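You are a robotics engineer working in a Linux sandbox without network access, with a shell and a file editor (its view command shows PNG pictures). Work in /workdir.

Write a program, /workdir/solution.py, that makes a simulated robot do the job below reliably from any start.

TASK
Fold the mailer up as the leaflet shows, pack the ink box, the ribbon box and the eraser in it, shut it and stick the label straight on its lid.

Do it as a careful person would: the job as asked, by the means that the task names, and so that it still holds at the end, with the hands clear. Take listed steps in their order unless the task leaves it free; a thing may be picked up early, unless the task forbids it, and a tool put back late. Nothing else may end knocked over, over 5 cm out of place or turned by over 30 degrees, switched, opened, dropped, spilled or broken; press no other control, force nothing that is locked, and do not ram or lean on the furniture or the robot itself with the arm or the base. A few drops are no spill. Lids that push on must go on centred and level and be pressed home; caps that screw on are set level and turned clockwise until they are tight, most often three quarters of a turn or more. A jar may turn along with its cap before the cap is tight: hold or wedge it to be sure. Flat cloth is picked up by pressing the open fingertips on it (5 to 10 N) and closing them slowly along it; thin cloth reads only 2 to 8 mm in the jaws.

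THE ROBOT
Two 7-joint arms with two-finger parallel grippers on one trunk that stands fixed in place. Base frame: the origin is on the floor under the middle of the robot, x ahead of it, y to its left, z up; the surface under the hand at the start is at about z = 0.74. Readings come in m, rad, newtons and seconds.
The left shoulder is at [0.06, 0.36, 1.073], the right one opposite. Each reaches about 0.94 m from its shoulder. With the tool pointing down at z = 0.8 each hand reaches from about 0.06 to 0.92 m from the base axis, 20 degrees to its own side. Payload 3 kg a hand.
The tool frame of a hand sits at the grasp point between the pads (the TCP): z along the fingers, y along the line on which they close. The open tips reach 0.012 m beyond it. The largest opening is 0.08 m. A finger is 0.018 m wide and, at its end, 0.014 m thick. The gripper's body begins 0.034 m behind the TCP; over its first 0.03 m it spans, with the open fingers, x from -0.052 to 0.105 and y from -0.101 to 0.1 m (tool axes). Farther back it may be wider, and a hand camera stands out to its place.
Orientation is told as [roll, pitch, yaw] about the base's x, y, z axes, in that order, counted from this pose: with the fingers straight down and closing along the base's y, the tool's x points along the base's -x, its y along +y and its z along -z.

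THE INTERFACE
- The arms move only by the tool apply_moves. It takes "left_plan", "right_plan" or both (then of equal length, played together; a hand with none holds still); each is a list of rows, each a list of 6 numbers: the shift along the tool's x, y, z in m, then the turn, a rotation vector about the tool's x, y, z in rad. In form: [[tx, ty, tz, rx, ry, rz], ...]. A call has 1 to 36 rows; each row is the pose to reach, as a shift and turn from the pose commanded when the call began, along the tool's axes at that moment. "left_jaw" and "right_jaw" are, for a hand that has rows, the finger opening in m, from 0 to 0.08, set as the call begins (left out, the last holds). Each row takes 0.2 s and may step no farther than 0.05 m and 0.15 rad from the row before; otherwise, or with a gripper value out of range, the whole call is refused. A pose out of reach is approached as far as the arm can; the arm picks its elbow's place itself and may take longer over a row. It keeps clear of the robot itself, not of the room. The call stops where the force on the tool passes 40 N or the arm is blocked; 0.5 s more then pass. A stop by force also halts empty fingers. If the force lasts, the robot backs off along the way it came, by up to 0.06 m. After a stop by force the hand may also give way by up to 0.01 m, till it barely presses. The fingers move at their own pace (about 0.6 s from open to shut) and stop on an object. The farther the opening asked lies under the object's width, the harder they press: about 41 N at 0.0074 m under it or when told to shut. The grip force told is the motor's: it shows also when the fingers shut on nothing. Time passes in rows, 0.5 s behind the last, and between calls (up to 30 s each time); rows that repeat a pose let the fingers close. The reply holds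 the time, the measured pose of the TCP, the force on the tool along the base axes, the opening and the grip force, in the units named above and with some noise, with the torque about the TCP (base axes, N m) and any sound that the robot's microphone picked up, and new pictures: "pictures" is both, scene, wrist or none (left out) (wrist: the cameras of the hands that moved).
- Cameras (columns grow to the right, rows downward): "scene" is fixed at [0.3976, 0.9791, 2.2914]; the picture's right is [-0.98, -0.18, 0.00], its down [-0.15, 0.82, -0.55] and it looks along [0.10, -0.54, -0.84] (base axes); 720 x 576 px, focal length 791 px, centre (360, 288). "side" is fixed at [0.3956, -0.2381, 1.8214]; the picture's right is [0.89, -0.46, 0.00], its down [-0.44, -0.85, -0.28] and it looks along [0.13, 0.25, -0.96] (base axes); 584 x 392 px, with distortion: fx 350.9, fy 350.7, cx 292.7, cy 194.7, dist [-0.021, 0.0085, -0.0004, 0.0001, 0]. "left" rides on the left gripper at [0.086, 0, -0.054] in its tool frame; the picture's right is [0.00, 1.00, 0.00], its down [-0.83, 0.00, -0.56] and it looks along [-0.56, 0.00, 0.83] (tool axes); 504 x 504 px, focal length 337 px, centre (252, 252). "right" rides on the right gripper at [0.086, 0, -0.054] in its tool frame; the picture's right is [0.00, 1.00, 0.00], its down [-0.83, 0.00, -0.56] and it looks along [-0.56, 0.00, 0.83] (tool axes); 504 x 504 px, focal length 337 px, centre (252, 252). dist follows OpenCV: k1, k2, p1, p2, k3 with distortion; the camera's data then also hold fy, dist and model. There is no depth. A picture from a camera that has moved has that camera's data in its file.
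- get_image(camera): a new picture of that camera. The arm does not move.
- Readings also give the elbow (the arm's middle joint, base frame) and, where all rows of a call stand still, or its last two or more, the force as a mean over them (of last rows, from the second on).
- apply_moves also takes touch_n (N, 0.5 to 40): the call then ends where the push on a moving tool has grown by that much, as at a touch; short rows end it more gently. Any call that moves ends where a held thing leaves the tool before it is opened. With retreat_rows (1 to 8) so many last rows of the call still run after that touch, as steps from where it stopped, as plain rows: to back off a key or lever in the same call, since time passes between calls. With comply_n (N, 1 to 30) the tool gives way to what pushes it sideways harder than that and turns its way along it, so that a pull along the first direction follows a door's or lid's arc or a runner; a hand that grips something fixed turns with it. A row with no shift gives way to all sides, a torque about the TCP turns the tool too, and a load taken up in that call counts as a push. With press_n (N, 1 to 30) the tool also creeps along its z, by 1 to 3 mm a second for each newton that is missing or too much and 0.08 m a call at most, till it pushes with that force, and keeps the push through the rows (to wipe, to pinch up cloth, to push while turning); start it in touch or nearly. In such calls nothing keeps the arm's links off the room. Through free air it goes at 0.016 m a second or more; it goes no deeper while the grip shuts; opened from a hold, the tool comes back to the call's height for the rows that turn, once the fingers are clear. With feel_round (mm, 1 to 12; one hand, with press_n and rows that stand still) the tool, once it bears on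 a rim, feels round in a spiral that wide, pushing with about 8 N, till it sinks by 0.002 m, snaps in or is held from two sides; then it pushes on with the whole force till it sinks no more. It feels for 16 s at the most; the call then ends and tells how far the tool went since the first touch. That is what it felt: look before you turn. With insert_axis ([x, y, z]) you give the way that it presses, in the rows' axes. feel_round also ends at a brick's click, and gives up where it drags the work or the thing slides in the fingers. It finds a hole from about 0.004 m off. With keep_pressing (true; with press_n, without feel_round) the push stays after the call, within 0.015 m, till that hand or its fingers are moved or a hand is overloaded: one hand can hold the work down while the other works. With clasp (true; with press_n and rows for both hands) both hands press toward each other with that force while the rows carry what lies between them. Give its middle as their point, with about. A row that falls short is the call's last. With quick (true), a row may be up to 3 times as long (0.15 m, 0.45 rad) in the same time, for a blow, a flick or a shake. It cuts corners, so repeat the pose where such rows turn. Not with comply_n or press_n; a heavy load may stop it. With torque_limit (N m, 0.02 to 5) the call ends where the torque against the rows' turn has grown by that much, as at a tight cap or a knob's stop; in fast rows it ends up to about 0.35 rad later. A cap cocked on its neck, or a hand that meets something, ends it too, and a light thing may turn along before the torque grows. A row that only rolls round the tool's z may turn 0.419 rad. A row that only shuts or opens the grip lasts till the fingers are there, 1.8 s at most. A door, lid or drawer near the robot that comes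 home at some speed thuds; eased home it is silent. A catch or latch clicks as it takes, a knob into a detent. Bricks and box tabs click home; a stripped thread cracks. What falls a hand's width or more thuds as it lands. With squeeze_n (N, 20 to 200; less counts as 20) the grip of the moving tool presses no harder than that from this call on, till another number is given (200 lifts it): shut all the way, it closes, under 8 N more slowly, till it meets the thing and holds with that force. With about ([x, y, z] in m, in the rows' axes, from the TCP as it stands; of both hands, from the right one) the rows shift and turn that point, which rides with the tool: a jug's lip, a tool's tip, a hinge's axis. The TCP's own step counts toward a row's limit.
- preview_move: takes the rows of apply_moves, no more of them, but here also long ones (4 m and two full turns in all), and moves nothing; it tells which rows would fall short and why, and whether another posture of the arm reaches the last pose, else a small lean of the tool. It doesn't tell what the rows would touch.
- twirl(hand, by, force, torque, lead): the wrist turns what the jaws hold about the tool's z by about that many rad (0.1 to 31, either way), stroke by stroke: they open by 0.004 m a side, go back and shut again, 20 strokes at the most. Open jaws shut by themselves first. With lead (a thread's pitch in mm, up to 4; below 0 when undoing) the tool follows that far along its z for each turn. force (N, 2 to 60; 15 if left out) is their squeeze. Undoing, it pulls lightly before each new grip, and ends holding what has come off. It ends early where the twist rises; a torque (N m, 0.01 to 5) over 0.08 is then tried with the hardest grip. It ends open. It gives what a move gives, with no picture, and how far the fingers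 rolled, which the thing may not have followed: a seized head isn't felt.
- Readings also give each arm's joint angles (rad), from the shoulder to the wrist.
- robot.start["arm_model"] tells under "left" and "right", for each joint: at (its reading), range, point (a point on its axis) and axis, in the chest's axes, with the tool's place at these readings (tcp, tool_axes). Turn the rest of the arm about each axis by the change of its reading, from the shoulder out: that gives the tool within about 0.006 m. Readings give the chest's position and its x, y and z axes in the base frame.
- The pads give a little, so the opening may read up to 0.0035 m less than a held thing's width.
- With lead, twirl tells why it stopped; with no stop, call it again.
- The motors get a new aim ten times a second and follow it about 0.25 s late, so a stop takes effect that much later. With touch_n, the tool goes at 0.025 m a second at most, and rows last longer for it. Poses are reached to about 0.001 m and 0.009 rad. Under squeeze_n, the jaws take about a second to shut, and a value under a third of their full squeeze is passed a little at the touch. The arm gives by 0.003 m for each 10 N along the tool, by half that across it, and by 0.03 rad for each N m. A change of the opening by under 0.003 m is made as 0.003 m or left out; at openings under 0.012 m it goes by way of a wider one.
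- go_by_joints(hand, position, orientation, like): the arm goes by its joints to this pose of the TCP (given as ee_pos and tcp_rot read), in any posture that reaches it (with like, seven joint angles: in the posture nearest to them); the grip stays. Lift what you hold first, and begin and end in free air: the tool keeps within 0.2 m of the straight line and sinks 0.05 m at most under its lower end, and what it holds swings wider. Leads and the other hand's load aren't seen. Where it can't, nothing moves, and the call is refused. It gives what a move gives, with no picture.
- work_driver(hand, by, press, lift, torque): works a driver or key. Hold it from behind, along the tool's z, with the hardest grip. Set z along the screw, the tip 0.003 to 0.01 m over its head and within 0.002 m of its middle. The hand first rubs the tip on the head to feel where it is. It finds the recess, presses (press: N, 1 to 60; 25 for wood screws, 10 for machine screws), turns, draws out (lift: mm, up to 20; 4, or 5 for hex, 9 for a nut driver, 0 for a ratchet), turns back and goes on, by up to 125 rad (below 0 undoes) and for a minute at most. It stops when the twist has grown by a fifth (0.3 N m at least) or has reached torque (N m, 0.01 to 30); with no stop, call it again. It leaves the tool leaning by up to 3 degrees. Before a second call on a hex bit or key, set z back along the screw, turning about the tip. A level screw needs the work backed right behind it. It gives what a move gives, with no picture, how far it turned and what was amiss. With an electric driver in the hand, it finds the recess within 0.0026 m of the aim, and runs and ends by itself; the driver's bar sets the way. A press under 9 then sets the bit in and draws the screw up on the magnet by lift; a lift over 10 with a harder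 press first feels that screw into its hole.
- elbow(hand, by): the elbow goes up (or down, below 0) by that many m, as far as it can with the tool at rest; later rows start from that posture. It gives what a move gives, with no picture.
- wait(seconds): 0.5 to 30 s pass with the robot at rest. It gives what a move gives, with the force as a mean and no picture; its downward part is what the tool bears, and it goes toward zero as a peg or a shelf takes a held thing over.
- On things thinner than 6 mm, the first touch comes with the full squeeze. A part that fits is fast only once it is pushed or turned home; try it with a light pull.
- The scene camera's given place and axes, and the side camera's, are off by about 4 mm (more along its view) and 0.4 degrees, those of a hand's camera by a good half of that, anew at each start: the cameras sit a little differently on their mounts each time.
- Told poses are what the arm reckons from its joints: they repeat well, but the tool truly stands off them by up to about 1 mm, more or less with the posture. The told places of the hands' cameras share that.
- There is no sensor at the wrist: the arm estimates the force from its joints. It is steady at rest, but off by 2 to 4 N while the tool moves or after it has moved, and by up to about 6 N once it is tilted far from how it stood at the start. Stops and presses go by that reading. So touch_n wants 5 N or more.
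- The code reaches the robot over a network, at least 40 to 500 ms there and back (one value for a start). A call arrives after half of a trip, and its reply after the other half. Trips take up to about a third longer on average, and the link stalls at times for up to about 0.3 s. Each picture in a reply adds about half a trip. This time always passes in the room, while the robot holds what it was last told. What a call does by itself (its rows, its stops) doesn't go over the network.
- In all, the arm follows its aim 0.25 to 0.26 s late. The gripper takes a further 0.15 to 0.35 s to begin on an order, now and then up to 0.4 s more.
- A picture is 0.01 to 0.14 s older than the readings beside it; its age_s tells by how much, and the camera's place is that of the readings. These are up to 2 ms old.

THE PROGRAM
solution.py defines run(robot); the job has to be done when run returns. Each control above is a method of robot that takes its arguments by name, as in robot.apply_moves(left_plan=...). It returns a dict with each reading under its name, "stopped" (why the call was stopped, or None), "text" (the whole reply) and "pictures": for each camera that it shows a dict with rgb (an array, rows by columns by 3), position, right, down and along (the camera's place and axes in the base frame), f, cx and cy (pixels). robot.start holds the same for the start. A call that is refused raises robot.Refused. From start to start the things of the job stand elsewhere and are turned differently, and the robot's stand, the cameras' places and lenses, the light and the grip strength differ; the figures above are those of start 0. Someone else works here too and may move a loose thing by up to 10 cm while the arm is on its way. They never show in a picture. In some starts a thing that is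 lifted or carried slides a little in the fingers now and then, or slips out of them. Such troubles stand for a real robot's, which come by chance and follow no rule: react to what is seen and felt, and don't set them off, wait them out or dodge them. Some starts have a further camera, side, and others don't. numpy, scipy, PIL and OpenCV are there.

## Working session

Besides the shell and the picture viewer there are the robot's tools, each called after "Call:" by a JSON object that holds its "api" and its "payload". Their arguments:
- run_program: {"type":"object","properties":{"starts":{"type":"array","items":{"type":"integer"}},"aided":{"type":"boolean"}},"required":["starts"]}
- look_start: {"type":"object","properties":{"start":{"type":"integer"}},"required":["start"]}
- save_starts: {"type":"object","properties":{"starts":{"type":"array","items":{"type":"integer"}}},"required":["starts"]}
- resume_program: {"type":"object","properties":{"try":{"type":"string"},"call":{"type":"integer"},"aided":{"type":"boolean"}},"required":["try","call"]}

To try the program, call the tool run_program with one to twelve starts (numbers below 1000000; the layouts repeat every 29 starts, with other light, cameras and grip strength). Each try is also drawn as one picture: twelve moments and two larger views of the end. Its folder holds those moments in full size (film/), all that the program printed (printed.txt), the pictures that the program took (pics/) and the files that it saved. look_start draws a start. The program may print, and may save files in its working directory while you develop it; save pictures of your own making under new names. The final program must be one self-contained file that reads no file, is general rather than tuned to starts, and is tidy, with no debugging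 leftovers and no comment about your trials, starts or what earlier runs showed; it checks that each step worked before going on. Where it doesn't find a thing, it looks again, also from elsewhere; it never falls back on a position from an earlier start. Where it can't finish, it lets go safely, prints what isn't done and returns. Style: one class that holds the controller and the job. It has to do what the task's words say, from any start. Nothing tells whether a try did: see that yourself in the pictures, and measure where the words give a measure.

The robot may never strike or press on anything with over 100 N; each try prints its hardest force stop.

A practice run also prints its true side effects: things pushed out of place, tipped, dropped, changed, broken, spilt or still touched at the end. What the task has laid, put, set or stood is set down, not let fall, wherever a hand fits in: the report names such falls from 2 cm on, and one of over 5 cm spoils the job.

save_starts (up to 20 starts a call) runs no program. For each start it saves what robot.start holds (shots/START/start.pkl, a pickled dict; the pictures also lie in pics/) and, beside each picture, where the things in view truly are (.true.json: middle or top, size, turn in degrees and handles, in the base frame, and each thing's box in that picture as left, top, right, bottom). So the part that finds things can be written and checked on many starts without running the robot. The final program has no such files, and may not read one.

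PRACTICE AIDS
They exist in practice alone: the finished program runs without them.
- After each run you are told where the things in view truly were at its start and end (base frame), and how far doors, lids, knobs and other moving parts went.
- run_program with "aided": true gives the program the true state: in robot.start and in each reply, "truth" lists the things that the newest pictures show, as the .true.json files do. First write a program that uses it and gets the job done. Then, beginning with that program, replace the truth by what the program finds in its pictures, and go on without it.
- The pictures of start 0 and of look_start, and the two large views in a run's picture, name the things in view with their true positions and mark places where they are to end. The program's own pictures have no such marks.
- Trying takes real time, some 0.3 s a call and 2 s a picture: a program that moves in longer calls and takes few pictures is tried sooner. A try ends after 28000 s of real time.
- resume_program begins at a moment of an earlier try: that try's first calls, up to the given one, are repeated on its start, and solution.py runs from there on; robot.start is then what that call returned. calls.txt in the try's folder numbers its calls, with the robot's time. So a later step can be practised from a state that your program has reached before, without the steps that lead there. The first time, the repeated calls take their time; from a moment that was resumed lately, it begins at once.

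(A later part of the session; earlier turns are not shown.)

```bash
cd /workdir; ls runs | tail -5; cat solution.py
```

```text
063_start16
064_start16
065_start16
066_start16
067_start16
import sys; sys.path.insert(0,'/workdir/dev')
from steps import *
def run(robot):
    c=C(robot); c.load(65)
    wing(c,-1)
    c.m(right=[([66,-51.5,24],H(0,8))]*4+[([66,-51.5,75],H(0,8)),([170,-70,90],H(0,8))],right_jaw=.03); c.sync('right')
    tuck(c,1); wing(c,1,back=15); unwing(c,1)
```

```bash
cd /workdir; cat dev/lib.py; cat dev/steps.py; cat dev/mont.py; cat dev/last.sh
```

```text
import numpy as np, os, sys, time, json, re
from scipy.spatial.transform import Rotation as Rot
R0=np.diag([-1.,1,-1]); D=np.pi/180
def rpy(r,p,y): return Rot.from_euler('xyz',[r,p,y]).as_matrix()@R0
def Rx(a): return Rot.from_rotvec([a*D,0,0]).as_matrix()
def Ry(a): return Rot.from_rotvec([0,a*D,0]).as_matrix()
def Rz(a): return Rot.from_rotvec([0,0,a*D]).as_matrix()
SH={'mailer front wall':'F','mailer back wall':'B','mailer lid':'lid','mailer tuck flap':'tuck'}
for s_,n_ in(('left','L'),('right','R')):
    for a_,b_ in(('front ear','fe'),('back ear','be'),('outer wall','o'),('wall top','t'),('inner wall','i'),('lid wing','w')):
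        SH[f'mailer {s_} {a_}']=n_+b_
class C:
    def __init__(s,robot):
        s.r=robot; s.last=robot.start; s.cmd={}; s.T={}; s.n=0; s.jaw={}; s.held=set()
        for h in('left','right'): s.sync(h)
        s.upd(robot.start)
    def upd(s,r):
        s.now={t['name']:t for t in r.get('truth',[])}; s.T.update(s.now)
    def meas(s,h): return np.array(s.last[h+'_ee_pos']), rpy(*s.last[h+'_tcp_rot'])
    def sync(s,h): s.cmd[h]=s.meas(h)
    def frame(s):
        m=s.T['mailer']; a=m['yaw']; c=np.array(m['centre']); 
        s.Mo=np.array([c[0],c[1],0.74]); s.MR=Rz(a)
    def W(s,p,R):
        "mailer frame mm (tip point) -> world TCP"
        Rw=s.MR@R
        return s.Mo+s.MR@(np.array(p,float)/1000)-Rw@np.array([0,0,0.012]),Rw
    def tip(s,h):
        p,R=s.meas(h); return s.MR.T@(p+R@np.array([0,0,.012])-s.Mo)*1000
    def rep(s,tag='',hs=('left','right')):
        o=f"[{s.n}] {tag} t={s.last.get('clock')} "
        for h in hs:
            o+=f"{h[0]}:{np.round(s.tip(h),1).tolist()} F{np.round(s.MR.T@np.array(s.last[h+'_wrist_force']),1).tolist()} o{s.last[h+'_opening']*1000:.1f} "
        if s.last.get('stopped'): o+=' STOP '+str(s.last['stopped'])[8:80]
        for l in s.last['text'].split('\n'):
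            if any(w in l for w in('sound','click','heard','short','thud')): o+=' | '+l[:200]
        m=s.now.get('mailer')
        if m: o+=f" M{m['centre']} y{m['yaw']} t{m['tilt']} "
        o+=' '.join(f"{SH[n]}={t['now']:.0f}" for n,t in sorted(s.now.items(),key=lambda x:SH.get(x[0],'')) if n in SH and abs(t['now'])>0.5)
        print(o,flush=True)
    def call(s,**k):
        s.last=s.r.apply_moves(**k); s.n+=1; s.upd(s.last); s.log(k); return s.last
    def log(s,k):
        o=f"[{s.n}] "+' '.join(f"{a}={v if 'plan' not in a else len(v)}" for a,v in k.items())
        if hasattr(s,'MR'):
            for h in('left','right'): o+=f" {h[0]}:{np.round(s.tip(h),1).tolist()} F{np.round(s.MR.T@np.array(s.last[h+'_wrist_force']),1).tolist()} o{s.last[h+'_opening']*1000:.1f}"
        o+=' | '+' | '.join(l for l in s.last['text'].split('\n') if not re.match(r'(clock|left|right|chest)[_: ]',l) or 'hand' in l)
        open('log.txt','a').write(o+'\n')
        open('q.txt','a').write(json.dumps([s.n,s.last['left_joint angles'],s.last['right_joint angles']],default=list)+'\n')
        for l in s.last['text'].split('\n'):
            if 'leant' in l: print(f'[{s.n}]',l)
    def pic(s,cam):
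        r=s.r.get_image(camera=cam); s.n+=1; s.upd(r); return r
    def wait(s,t):
        s.last=s.r.wait(seconds=t); s.n+=1; s.upd(s.last)
    def move(s,left=None,right=None,step=.03,turn=.12,hold=1,tag=None,**k):
        "left/right: list of world poses (p,R), equal length"
        P={h:v for h,v in(('left',left),('right',right)) if v is not None}
        P={h:([v] if isinstance(v,tuple) else v) for h,v in P.items()}
        N=max(len(v) for v in P.values())
        P={h:[s.cmd[h]]+v+[v[-1]]*(N-len(v)) for h,v in P.items()}
        seq={h:[] for h in P}
        for i in range(N):
            n=1
            for h,v in P.items():
                n=max(n,np.ceil(np.linalg.norm(v[i+1][0]-v[i][0])/step-1e-6),np.ceil(Rot.from_matrix(v[i][1].T@v[i+1][1]).magnitude()/turn-1e-6))
            n=int(n)
            for h,v in P.items():
                rv=Rot.from_matrix(v[i][1].T@v[i+1][1]).as_rotvec()
                for j in range(1,n+1):
                    seq[h].append((v[i][0]+(v[i+1][0]-v[i][0])*j/n, v[i][1]@Rot.from_rotvec(rv*j/n).as_matrix()))
        for h in seq: seq[h]+=[seq[h][-1]]*hold
        for h in('left','right'):
            if h+'_jaw' in k:
                if s.jaw.get(h)==k[h+'_jaw']: del k[h+'_jaw']
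                else: s.jaw[h]=k[h+'_jaw']
        L=len(next(iter(seq.values()))); pics=k.pop('pictures',None); i=0
        while i<L:
            j=min(L,i+36)
            for h in seq:
                for q in range(i,j):
                    if Rot.from_matrix(s.cmd[h][1].T@seq[h][q][1]).magnitude()>2.8: j=q;break
            a={}
            for h in seq:
                p0,Ra=s.cmd[h]
                a[h+'_plan']=[[float(x) for x in(*(Ra.T@(p-p0)),*Rot.from_matrix(Ra.T@R).as_rotvec())] for p,R in seq[h][i:j]]
            if j==L and pics: a['pictures']=pics
            s.call(**a,**k); k.pop('left_jaw',0); k.pop('right_jaw',0)
            if s.last['stopped'] and 'left the tool' in s.last['stopped']:
                print('(left the tool)'); i+=int(re.search(r'row (\d+)',s.last['stopped']).group(1))-1
                for h in seq: s.sync(h)
                continue
            if s.last['stopped'] and 'as was asked' not in s.last['stopped']: ang(s,'!!',list(seq)[0]); s.stop()
            if 'out of reach' in s.last['text']:
                print([l for l in s.last['text'].split('\n') if 'out of reach' in l][0][:300]); raise SystemExit
            if s.last['stopped'] or 'press_n' in k or 'comply_n' in k:
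                for h in seq:
                    if h not in s.held or s.last['stopped'] and 'as was asked' not in s.last['stopped']: s.sync(h)
            else:
                for h in seq: s.cmd[h]=seq[h][j-1]
            if s.last['stopped']: break
            i=j
        if tag is not None: s.rep(tag,tuple(P))
        return s.last['stopped']
    def m(s,left=None,right=None,**k):
        f=lambda v: None if v is None else [s.W(*x) for x in([v] if isinstance(v,tuple) else v)]
        return s.move(f(left),f(right),**k)
F0=np.diag([1.,-1,-1])
def H(az,lean=0,roll=0):
    "camera side toward azimuth az; body leans toward the camera side by lean; roll: body leans toward az+90"
    return Rz(az)@Ry(lean)@Rx(-roll)@F0
def at(p,R,off):
    "tip pose such that tool-frame offset (mm from tip centre) lies at p"
    return (np.array(p,float)-R@np.array(off,float),R)
def _hold(s,h,n=12,depth=10,keep=True):
    p,R=s.cmd[h]
    s.move(**{h:(p-[0,0,depth/1000],R)},touch_n=5,step=.002,hold=0)
    ax=[float(v) for v in s.cmd[h][1].T@np.array([0,0,-1.])]
    k={} if abs(ax[2])>.999 else {'insert_axis':ax}
    s.move(**{h:s.cmd[h]},press_n=n,hold=4,keep_pressing=keep,**k)
C.hold=_hold
def _brief(s,tag,h):
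    m=s.now.get('mailer'); c=s.MR.T@(np.array(m['centre'])-s.Mo)*1000
    print(tag,np.round(s.tip(h),1),np.round(s.MR.T@np.array(s.last[h+'_wrist_force']),1),'M',np.round(c[:2]),m['yaw'],(s.last['stopped'] or '')[:60])
C.brief=_brief
def ang(c,tag,h='right'):
    m=c.now.get('mailer'); s=''
    if m:
        q=c.MR.T@(np.array(m['centre'])-c.Mo)*1000; s=f"M({q[0]:.0f},{q[1]:.0f},{q[2]:.0f} y{m['yaw']:.0f} t{m['tilt']})"
    snd=[l[:80] for l in c.last['text'].split('\n') if any(w in l for w in('sound','click','heard','short','thud'))]
    for n,t in c.now.items():
        if n=='mailer lid' and 'mailer back wall' not in c.now:
            q=c.MR.T@(np.array(t['pivot'])-np.array(m['centre'] if m else c.Mo))*1000; s+=f" B~{np.degrees(np.arctan2(q[2]+.5,q[1]-51.5)):.0f}"
    print(f'[{c.n}]',tag,np.round(c.tip(h)).astype(int),np.round(c.MR.T@np.array(c.last[h+'_wrist_force'])).astype(int),s,' '.join(f"{SH[n]}={t['now']:.0f}" for n,t in sorted(c.now.items(),key=lambda x:SH.get(x[0],'')) if n in SH and abs(t['now'])>0.7),short(c.last['stopped']),*snd,'q',*np.round(c.last[h+'_joint angles'][4:7],1),'ez',round(c.last[h+'_elbow'][2],2),flush=True)

def short(t):
    if not t: return ''
    if 'as much as was asked' in t: return 'touch'
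    return 'STOP '+t[8:100]


def _F(s,h): return s.MR.T@np.array(s.last.get(h+'_mean force',s.last[h+'_wrist_force']))
C.F=_F
def _feel(s,h,d,n,maxd=12,k=2.,first=0):
    "creep along d (mailer frame) till the force is n; returns the force"
    d=np.array(d,float); f0=s.F(h); gone=0; st=first or max(2,n/k*.6)
    for i in range(10):
        p,R=s.cmd[h]; s.move(**{h:(p+s.MR@d*st/1000,R)},step=.0015,hold=3); gone+=st
        f=-(s.F(h)-f0)@d
        if f>.8*n or gone>maxd: break
        st=(n-f)/k if f>2 else max(2,min(4,n/k))
    return f
C.feel=_feel
def _hold2(s,h,n=20):
    f0=s.F(h); s.feel(h,[0,0,-1],n,25,first=8)
    f=s.MR@(s.F(h)-f0); p,R=s.cmd[h]
    s.move(**{h:(p+np.array([f[0]/5000,f[1]/5000,(f[2]-n)/2000-np.hypot(f[0],f[1])/4000]),R)},step=.003,hold=2)
C.hold=_hold2

def _stop(s): raise SystemExit
C.stop=_stop
def _prev(s,left,right):
    a={}
    for h,v in(('left',left),('right',right)):
        p0,Ra=s.cmd[h]; a[h+'_plan']=[[float(x) for x in(*(Ra.T@(p-p0)),*Rot.from_matrix(Ra.T@R).as_rotvec())] for p,R in[s.W(*x) for x in v]]
    return s.r.preview_move(**a)['text']
C.prev=_prev

def _elb(s,h,by):
    s.last=s.r.elbow(hand=h,by=by); s.n+=1; s.upd(s.last); s.sync(h); print('elbow',h,s.last[h+'_elbow'],s.last[h+'_joint angles'])
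C.elb=_elb

import pickle,glob
_mv=C.move
def _move(s,*a,**k):
    r=_mv(s,*a,**k); pickle.dump((s.last['clock'],s.cmd,s.jaw,s.Mo,s.MR),open('states.pkl','ab')); return r
C.move=_move
def _load(s,run):
    f=open(glob.glob('/workdir/runs/%03d_*/states.pkl'%run)[0],'rb'); L=[]
    while f.peek(1): L.append(pickle.load(f))
    t,s.cmd,s.jaw,s.Mo,s.MR=min(L,key=lambda x:abs(x[0]-s.last['clock'])); print('state',t,s.last['clock'])
C.load=_load
from lib import *
import model
def cs(a): return np.cos(a*D),np.sin(a*D)
def see_all(c):
    c.m(left=([-110,70,300],H(-90,-30)),right=([150,70,300],H(-90,-30)),left_jaw=0,right_jaw=0,pictures='both')
    c.m(left=([-200,200,180],H(135)))
def press(c,h,p,R,n=20,via=[],jaw=.08):
    c.m(**{h:via+[([p[0],p[1],60],R),([p[0],p[1],p[2]+7],R)],h+'_jaw':jaw}); c.hold(h,n)
def up(c,h,dz=.06):
    p,R=c.cmd[h]; c.move(**{h:(p+[0,0,dz],R)},hold=2)
    if np.linalg.norm(c.meas(h)[0]-c.cmd[h][0])>.003: c.sync(h)
def cmdtip(c,h): return c.MR.T@(c.cmd[h][0]+c.cmd[h][1]@[0,0,.012]-c.Mo)*1000
def poser(hinge,az,R,off):
    o=np.array([*cs(az),0]); hp=np.array([*hinge,0.])
    return lambda u,z,R=R: at(hp+o*u+[0,0,z],R,off)
def bite(c,h,hinge,az,L,R,off,holder,n=8):
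    "fingertip on the table against the edge; returns z and commanded radius"
    P=poser(hinge,az,R,off); o=np.array([*cs(az),0]); hp=np.array([*hinge,0.]); off=np.array(off)
    holder()
    c.m(**{h:[P(L+7,zz) for zz in(30,18,11,7,5,3.8,3,*np.arange(2.6,-1.7,-.3))]},hold=2); z=(c.tip(h)+R@off)[2]; ang(c,f'table z{z:.2f}',h)
    c.m(**{h:P(L+3,z)},hold=3,step=.002)
    f=c.feel(h,-o,n,k=3,first=3); u=(c.tip(h)+R@off-hp)@o; r=(cmdtip(c,h)+R@off-hp)@o
    ang(c,f'bite z{z:.1f} u{u:.1f} r{r:.1f}',h)
    return P,z,u,r
def front(c):
    h='right'; RL=H(90,20); x=55
    c.m(right=([150,-140,90],H(0)),right_jaw=.004)
    c.m(left=[([-20,200,100],H(90,0)),([-20,100,100],H(90,15)),([-15,18,12],RL)],left_jaw=.08)
    P,z,u,r=bite(c,h,(x,-51.5),-90,56,H(0),[0,-16,0],lambda:c.hold('left',24))
    c.m(right=[P(r*cs(a)[0],z+r*cs(a)[1]) for a in range(4,37,4)],hold=0); ang(c,'36')
    c.m(right=[P(56,z+r*cs(36)[1]),P(70,z+r*cs(36)[1])],step=.004); ang(c,'off')
    P=poser((x,-51.5),-90,H(-90),[-9,0,0])
    c.m(right=[P(75,30),P(62,z+2)]); 
    c.m(right=[P(54*cs(a)[0],z+max(2,54*cs(a)[1]-9),H(-90,np.interp(a,[25,65],[0,15]))) for a in range(10,66,5)],step=.006); ang(c,'65')
    cor=lambda a,rho: P(rho*cs(a)[0]+1.5*cs(a)[1],1.5+rho*cs(a)[1]-1.5*cs(a)[0],H(-90,20))
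    c.m(right=[cor(a,np.interp(a,[70,100,140],[46,38,28])) for a in range(72,140,6)],step=.01,hold=2); ang(c,'front')
    c.m(right=[cor(a,np.interp(a,[70,100,140],[46,38,28])) for a in range(130,60,-10)]+[P(60,90,H(-90,10))]); ang(c,'rel')
    up(c,'left',.1)
def back(c):
    h='left'; x=-10; R=H(-90); off=[9,0,0]
    c.m(left=[([-60,150,130],H(135)),([-60,220,130],H(-135)),([x,275,60],R)],left_jaw=0)
    c.m(right=[([0,-15,90],H(-90)),([0,-15,14],H(-90))],right_jaw=.08)
    P,z,u,r=bite(c,h,(x,51.5),90,206.5,R,off,lambda:c.hold('right',20),6)
    r-=56.8; Q=lambda a,r: P(56.8+r*cs(a)[0],z+r*cs(a)[1])
    for A in((1,2,3,4,6,8,10,12,14,16,18,20,22,24,26,28),(30,32,34,36),):
        c.m(left=[Q(a,r-a/40) for a in A],hold=0); ang(c,A[-1],h)
    c.m(left=[Q(a,r+(36-a)/3) for a in range(34,5,-3)]+[P(215,12)],step=.02); ang(c,'off',h)
    Q=lambda a,d,r=204: P(r*cs(a)[0],max(3,r*cs(a)[1]-d))
    c.m(left=[P(213,6),P(211,3),P(206,3)],step=.003); ang(c,'seat',h)
    for A in((5,6,8,10,12),(14,16,18,21),(24,27,30,35),(40,45,50,55)):
        c.m(left=[Q(a,np.interp(a,[5,30],[17,18]),np.interp(a,[5,15,30,55],[205,205,206.5,208])) for a in A],hold=0); ang(c,A[-1],h)
    c.m(left=[Q(a,22,210) for a in range(55,24,-5)]+[P(215,60)]); ang(c,'off',h)
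    up(c,'right',.09)
    press(c,'right',[178,0,3],H(0,12),24,via=[([178,-40,110],H(-45,10)),([178,0,100],H(0,12))],jaw=.07)
def back2(c):
    h='left'; P=poser((-40,51.5),90,H(-45),[9,14,0]); Q=lambda a,d,r=204: P(r*cs(a)[0],max(3,r*cs(a)[1]-d))
    c.m(left=[P(222,50),P(215,30)])
    c.m(left=[Q(a,32,207) for a in range(18,81,5)]); ang(c,'80',h)
    cor=lambda a,rho=174: P(rho*cs(a)[0]+1.5*cs(a)[1],1.5+rho*cs(a)[1]-1.5*cs(a)[0])
    for A in((85,92,100,110),(120,130),(138,),(145,),(152,),(157,)):
        c.m(left=[cor(a) for a in A]); ang(c,A[-1],h)
    c.m(left=[cor(a) for a in range(140,59,-10)]+[P(120,230)]); ang(c,'rel',h)
def mir(s,pose):
    if s>0: return pose
    M=np.diag([-1.,1,1]); return (M@np.array(pose[0],float),M@pose[1]@np.diag([1.,-1,1]))
def back_ear_path(g=50):
    out=[]
    for e in(0,15,30,45,60,75,90,105,120,135,145):
        R=Rx(np.interp(e,[0,90],[0,5]))@Ry(np.interp(e,[0,15,60,90],[30,30,10,0]))@H(-min(e,90)); z=np.interp(e,[0,45,90,120],[28,30,25,21])
        y0=np.interp(e,[0,30,90,135],[78,62,60,61]); rho=np.interp(e,[0,90,145],[24,27,28])
        p=[90+rho*cs(e)[0]+1.5*cs(e)[1],y0-rho*cs(e)[1]+1.5*cs(e)[0],z]
        out.append((e,at(p,R,[-9,-g/2,0])))
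    return out
def ears(c,s):
    h='right' if s>0 else 'left'; M=lambda L:[mir(s,p) for p in L]
    B=back_ear_path(); p0,R0_=B[0][1]
    c.m(**{h:M([([200,110,220],H(-45,10)),(p0+[70,0,60],R0_),(p0+[40,0,8],R0_),(p0+[15,0,2],R0_),(p0,R0_)]),h+'_jaw':.05})
    for i in range(1,11,2): c.m(**{h:M([B[i][1],B[i+1][1]])},step=.008); ang(c,B[i+1][0],h)
    c.m(**{h:M([B[8][1],(B[7][1][0]+[10,-10,10],B[7][1][1]),([90,-5,90],H(-90,8))])},step=.015); ang(c,'rel',h)
    B=front_ear_path(); p0,R0_=B[0][1]
    c.m(**{h:M([(p0+[0,-5,70],R0_),(p0+[0,-5,15],R0_),(p0,R0_)]),h+'_jaw':.07})
    for i in range(1,11,2): c.m(**{h:M([B[i][1],B[i+1][1]])},step=.008); ang(c,B[i+1][0],h)
    c.m(**{h:M([B[8][1],(B[6][1][0]+[10,0,10],B[6][1][1]),(B[6][1][0]+[15,0,70],B[6][1][1])])},step=.015); ang(c,'rel',h)
def front_ear_path(g=70):
    out=[]
    for e in(0,15,30,45,60,75,90,105,120,135,145):
        az=np.interp(e,[30,90],[-135,-90]); R=H(az); z=20; rel=e-(az+180)
        y0=np.interp(e,[0,30,90,135],[82,62,60,61]); rho=np.interp(e,[0,90,145],[30,32,36]); d=1.5+9*abs(cs(rel)[1])
        p=[90+rho*cs(e)[0]+d*cs(e)[1],-y0+rho*cs(e)[1]-d*cs(e)[0],z]
        out.append((e,at(p,R,[0,-g/2,0])))
    return out
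def pinch_front(c,s):
    "the hand of side s pinches the front wall"
    h='right' if s>0 else 'left'; M=lambda L:[mir(s,p) for p in L]; R=H(0,8)
    c.m(**{h:M([([66,-60,110],R),([66,-60,45],R),([66,-60,24],R)]),h+'_jaw':.07})
    c.m(**{h:M([([66,-51.5,24],R)]),h+'_jaw':0},step=.003,hold=5); ang(c,'pinched %.1f'%(c.last[h+'_opening']*1e3),h)
def side_a(c,s):
    h='right' if s>0 else 'left'; o='left' if s>0 else 'right'; M=lambda L:[mir(s,p) for p in L]; R=H(-90); y=-22
    mv=lambda L,**k: c.m(**{h:M(L)},**k)
    P=lambda u,z,g=4,y=y: at([153.7+u,y,z],R,[0,g/2+14,0])
    mv([P(64,80),P(64,30)],**{h+'_jaw':.004})
    p,Rr=c.cmd[o]; c.move(**{o:(p-[0,0,.006],Rr)},step=.002,hold=2); ang(c,'holder',o)
    mv([P(63,zz) for zz in(18,11,7,5,3.8,3,*np.arange(2.6,-1.7,-.3))],hold=2); z=c.tip(h)[2]
    z+=.5; mv([P(63,z),P(63,z),P(59.3,z)],hold=3,step=.002); c.feel(h,[-s,0,0],8,k=3,first=3)
    u=s*c.tip(h)[0]-16-153.7; r=s*cmdtip(c,h)[0]-16-153.7; ang(c,f'bite z{z:.1f} u{u:.1f} r{r:.1f}',h)
    for A in(range(3,25,3),range(27,40,3),range(42,52,3)):
        mv([P(r*cs(a)[0],z+r*cs(a)[1]) for a in A],hold=0); ang(c,A[-1],h)
    mv([P((r+(51-a)/4)*cs(a)[0],z+(r+(51-a)/4)*cs(a)[1]) for a in range(48,11,-4)]+[P(66,10),P(62,3)]); ang(c,'off',h)
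    for A in(range(10,41,5),range(45,71,5)):
        mv([P(54*cs(a)[0],max(3,z+54*cs(a)[1]-9)) for a in A],step=.006); ang(c,A[-1],h)
    cor=lambda a,rho=38: P(-1.5+rho*cs(a)[0]+3*cs(a)[1],5+rho*cs(a)[1]-3*cs(a)[0],y=np.interp(a,[80,130],[y,0]))
    for A in(range(76,101,6),range(106,140,6),range(142,173,6)):
        mv([cor(a,np.interp(a,[70,120],[42,48])) for a in A]); ang(c,A[-1],h)
def side_b(c,s,y=-15,ln=-12):
    h='right' if s>0 else 'left'; M=lambda L:[mir(s,p) for p in L]
    mv=lambda L,**k: c.m(**{h:M(L)},**k)
    G=lambda r: Ry(r)@H(-90,ln)
    mv([([x,0,z],H(-90)) for x,z in((135,32),(158,52),(180,62),(182,80))]+[([160,y,80],G(0))])
    mv([([160,y,zz],G(0)) for zz in(79,78,60,35,25,22)],**{h+'_jaw':.04})
    mv([([157,y,22],G(0))],**{h+'_jaw':0},hold=4)
    def P(a):
        r=np.interp(a,[10,70],[0,14]); return ([93.3+63.8*cs(a)[0]-20.5*cs(r)[1],y,1.5+63.8*cs(a)[1]+20.5*cs(r)[0]],G(-r))
    mv([P(a) for a in range(4,77,4)]); ang(c,76,h)
    O=lambda x,z,r,g=80: at([x,y,z],G(r),[0,-g/2,0])
    mv([O(113,83,-14,20)],**{h+'_jaw':.02},hold=3)
    mv([O(140,84,0,50),O(160,70,20),O(160,40,35),O(150,23,35)],**{h+'_jaw':.08},step=.012); ang(c,'seat',h)
    Q=lambda a,g=80: O(93.3+49*cs(a)[0],1.5+49*cs(a)[1],35,g)
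    mv([Q(a) for a in range(28,90,4)]); ang(c,88,h)
    mv([Q(88,g) for g in(68,56,50)],**{h+'_jaw':.05},hold=3)
    G=lambda r: Ry(r)@H(-90,-6)
    mv([O(95,44,30,46),O(95,30,26,46),O(94,21,24,46)],**{h+'_jaw':.046},step=.005,hold=3); ang(c,'seat',h)
def side_c(c,s,y=-15):
    h='right' if s>0 else 'left'; o='left' if s>0 else 'right'; M=lambda L:[mir(s,p) for p in L]
    mv=lambda L,**k: c.m(**{h:M(L)},**k); mo=lambda L,**k: c.m(**{o:M(L)},**k)
    K=lambda x,z,r: at([x,y,z],Ry(r)@H(-90,-6),[0,0,-47])
    R=H(180,8); p=c.tip(o)*[s,1,1]
    mo([(p+[0,1.5,0],Rx(-3)@R)],hold=1)
    mv([K(92,66,24),K(91,62,23),K(88,61.5,22)],step=.0015,turn=.03,hold=2); ang(c,'drag',h)
    mo([(p+[0,1.5,0],Rx(-3)@R)],**{o+'_jaw':.02},hold=2); c.sync(o); ang(c,'open',h)
    mv([K(85,61.5,21)],step=.0015,turn=.03,hold=2); ang(c,'drag',h)
    mo([(p,R)],**{o+'_jaw':.045},hold=1); mo([([-66,-55,75],R),([-120,-55,90],R)]); ang(c,'free',h)
    R=H(90,35)
    mo([([-230,0,130],H(170,8)),([-230,140,130],H(120,15)),([-85,160,85],R),([-85,115,46],R)],**{o+'_jaw':.08},hold=0)
    mo([([-85,70,46],R)],step=.006,hold=2); ang(c,'B',o); print(cmdtip(c,o))
    mo([([-85,66,46],R)],step=.003,hold=2); ang(c,'B',o)
def side_d(c,s,y=-15):
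    h='right' if s>0 else 'left'; M=lambda L:[mir(s,p) for p in L]
    mv=lambda L,**k: c.m(**{h:M(L)},**k)
    K=lambda x,z,r: at([x,y,z],Ry(r)@H(-90,-6),[0,0,-47])
    mv([K(79,60,10),K(72,57,0),K(67,54,0),K(68,54,0)],step=.0015,turn=.04,hold=2); ang(c,f'flip',h)
    for x,z,r,g in((69,61,0,24),(71,64,0,16),(72,66,0,12),(72,66,0,8),(72,62,0,8),(72,58,0,8),(72,54,0,8),(72,51,0,8)):
        mv([K(x,z,r)],step=.0015,turn=.04,hold=3,**{h+'_jaw':g/1000}); ang(c,f'{z} {r} {g} %.1f'%(c.last[h+'_opening']*1e3),h)
    print([l for l in c.last['text'].split('\n') if not re.match(r'(clock|left|right|chest)[_: ]',l)])
    mv([K(72,70,0)],**{h+'_jaw':0.03},hold=4); ang(c,'open',h)
def side_e(c,s):
    h='right' if s>0 else 'left'; o='left' if s>0 else 'right'; M=lambda L:[mir(s,p) for p in L]
    mv=lambda L,**k: c.m(**{h:M(L)},**k); mo=lambda L,**k: c.m(**{o:M(L)},**k)
    R=H(90,35)
    c.Mo=c.Mo+c.MR@[(c.tip(h)[0]-90*s)/1000,0,0]
    mo([([-85,115,46],R),([-85,160,85],R),([-220,140,190],H(130,15)),([-200,-15,190],H(180,0)),([-60,-15,190],H(180,0))],**{o+'_jaw':0}); ang(c,'front of lid',o)
    L=lambda a,r=125: ([-60,53+r*cs(a)[1]-16*cs(a)[0],58+r*cs(a)[0]],H(180,0))
    mo([L(a) for a in range(-10,41,10)]); ang(c,40,o)
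    mo([L(a) for a in range(50,81,10)]); ang(c,80,o)
    mo([L(a) for a in range(70,-1,-20)]+[([-220,0,190],H(180))]); ang(c,'rel',o)
    mv([([90,-18,16],H(-90,-6))],**{h+'_jaw':.03},hold=4)
    mv([([90,-18,40],H(-90,-6))],hold=1); c.sync(h); ang(c,'open',h)
    mv([([90,-18,80],H(-90,-6)),([66,-51.5,80],H(0,8)),([66,-51.5,45],H(0,8)),([66,-51.5,24],H(0,8))],**{h+'_jaw':.04}); ang(c,'down',h)
    mv([([66,-51.5,24],H(0,8))],**{h+'_jaw':0},hold=5); ang(c,'pinch',h)
    mo([([-220,-20,130],H(-90))])
def side_f(c,s,y=-15):
    h='right' if s>0 else 'left'; M=lambda L:[mir(s,p) for p in L]
    mv=lambda L,**k: c.m(**{h:M(L)},**k)
    K=lambda x,z,r: at([x,y,z],Ry(r)@H(-90,-6),[0,0,-47])
    for x,z,r,g in((92,67,22,40),(91,66,15,30),(90,66,8,20),(90,66,2,12),(90,66,0,8),(90,62,0,8),(90,58,0,8),(90,54,0,8),(90,51,0,8)):
        mv([K(x,z,r)],step=.0015,turn=.04,hold=3,**{h+'_jaw':g/1000}); ang(c,f'{z} {r} {g} %.1f'%(c.last[h+'_opening']*1e3),h)
        if 'click' in c.last['text']: break
    mv([K(90,70,0)],**{h+'_jaw':0.03},hold=4); ang(c,'open',h)
def LF(b,x,n,sl,R,off):
    "pose in the frame of the lid leaning back by b; n toward the inside, sl along the lid"
    T=Rx(-b); return at(np.array([0,53.3,58.3])+T@[x,-n,sl],T@R,off)
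def tuck(c,s,x=15,gend=.015):
    h='right' if s>0 else 'left'; M=lambda L:[mir(s,p) for p in L]
    mv=lambda L,**k: c.m(**{h:M(L)},**k); R=H(0); g=40
    bk=[0,g/2+14,0]
    mv([([170,-40,200],R),([170,110,200],R),LF(0,x+60,-15,138,R,bk),LF(0,x,-15,138,R,bk)],**{h+'_jaw':g/1000}); ang(c,'behind',h)
    mv([LF(0,x,40*cs(t)[1]-1.5*cs(t)[0],99.7+38*cs(t)[0]+1.5*cs(t)[1],R,bk) for t in range(0,91,10)],step=.01); ang(c,'90',h)
    mv([LF(0,x,26,90,R,[0,g/2,0])],step=.005); ang(c,'110',h)
    mv([LF(0,x,12.5,88,R,[0,0,0])]*3+[LF(0,x,12.5,76,R,[0,0,0])],**{h+'_jaw':.028},step=.005); ang(c,'down',h)
    mv([LF(0,x,gend*500-1.5,74,R,[0,0,0])],**{h+'_jaw':gend},hold=4); ang(c,'flat %.1f'%(c.last[h+'_opening']*1e3),h)
    mv([LF(0,x,gend*500-1.5,74,R,[0,0,0])]*3+[LF(0,x,10,120,R,[0,0,0]),LF(0,x,10,160,R,[0,0,0])],**{h+'_jaw':.04}); ang(c,'rel',h)
def wing(c,s,sl=52,back=65):
    h='right' if s>0 else 'left'; M=lambda L:[mir(s,p) for p in L]
    mv=lambda L,**k: c.m(**{h:M(L)},**k); R=H(25,60); g=44
    bk=[-9,g/2+14,0]
    mv([([200,80,220],H(0,30)),LF(0,160,-back,sl,R,bk),LF(0,108,-back,sl,R,bk)],**{h+'_jaw':g/1000}); ang(c,'behind',h)
    mv([LF(0,108,-3,sl,R,bk)],step=.015); ang(c,'stop',h)
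    mv([LF(0,82+np.interp(w,[0,60],[28,37])*cs(w)[0]+1.5*cs(w)[1],np.interp(w,[0,60],[28,37])*cs(w)[1]-1.5*cs(w)[0],sl,R,bk) for w in range(10,81,10)],step=.01); ang(c,'80',h)
    mv([LF(0,74,23,sl,R,[-9,g/2,0])],step=.005); ang(c,'110',h)
    mv([LF(0,66,11,sl,H(12,60),[-9,0,0])]*3+[LF(0,58,11,sl,H(0,60),[-9,0,0])],**{h+'_jaw':.026},step=.005); ang(c,'in',h)
    mv([LF(0,58,1,sl,H(0,60),[-9,0,0])],**{h+'_jaw':0},hold=4); ang(c,'flat %.1f'%(c.last[h+'_opening']*1e3),h)
def unwing(c,s,b=0,sl=52):
    h='right' if s>0 else 'left'; M=lambda L:[mir(s,p) for p in L]
    mv=lambda L,**k: c.m(**{h:M(L)},**k); R=H(0,60)
    mv([LF(b,58,1,sl,R,[-9,0,0])]*4+[LF(b,70,1,sl,R,[-9,0,0]),LF(b,130,1,sl+30,R,[-9,0,0])],**{h+'_jaw':.03},step=.015); ang(c,'rel',h)
import sys,glob,os
from PIL import Image,ImageDraw
# usage: mont.py pattern cols width [run]
runs=sorted(glob.glob('/workdir/runs/*'),key=lambda p:int(os.path.basename(p).split('_')[0]))
d=runs[-1] if len(sys.argv)<5 else [r for r in runs if int(os.path.basename(r).split('_')[0])==int(sys.argv[4])][0]
fs=[]
for p in sys.argv[1].split(','): fs+=sorted(glob.glob(d+'/'+p+'.png'))
fs=[f for f in fs if '/000_' not in f]
n=int(sys.argv[2]); w=int(sys.argv[3]); ims=[Image.open(f).convert('RGB') for f in fs]
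h=max(int(w*i.height/i.width) for i in ims)
W=Image.new('RGB',(w*n,h*((len(ims)+n-1)//n)))
for k,(f,i) in enumerate(zip(fs,ims)):
    i=i.resize((w,int(w*i.height/i.width)),Image.LANCZOS); ImageDraw.Draw(i).text((3,3),os.path.basename(f),fill=(255,255,0)); W.paste(i,(w*(k%n),h*(k//n)))
W.save('/workdir/tmp/a.png'); print(d,len(fs))
#!/bin/bash
d=$(ls -d /workdir/runs/* | tail -${1:-1} | head -1); echo $d; cat $d/printed.txt
```

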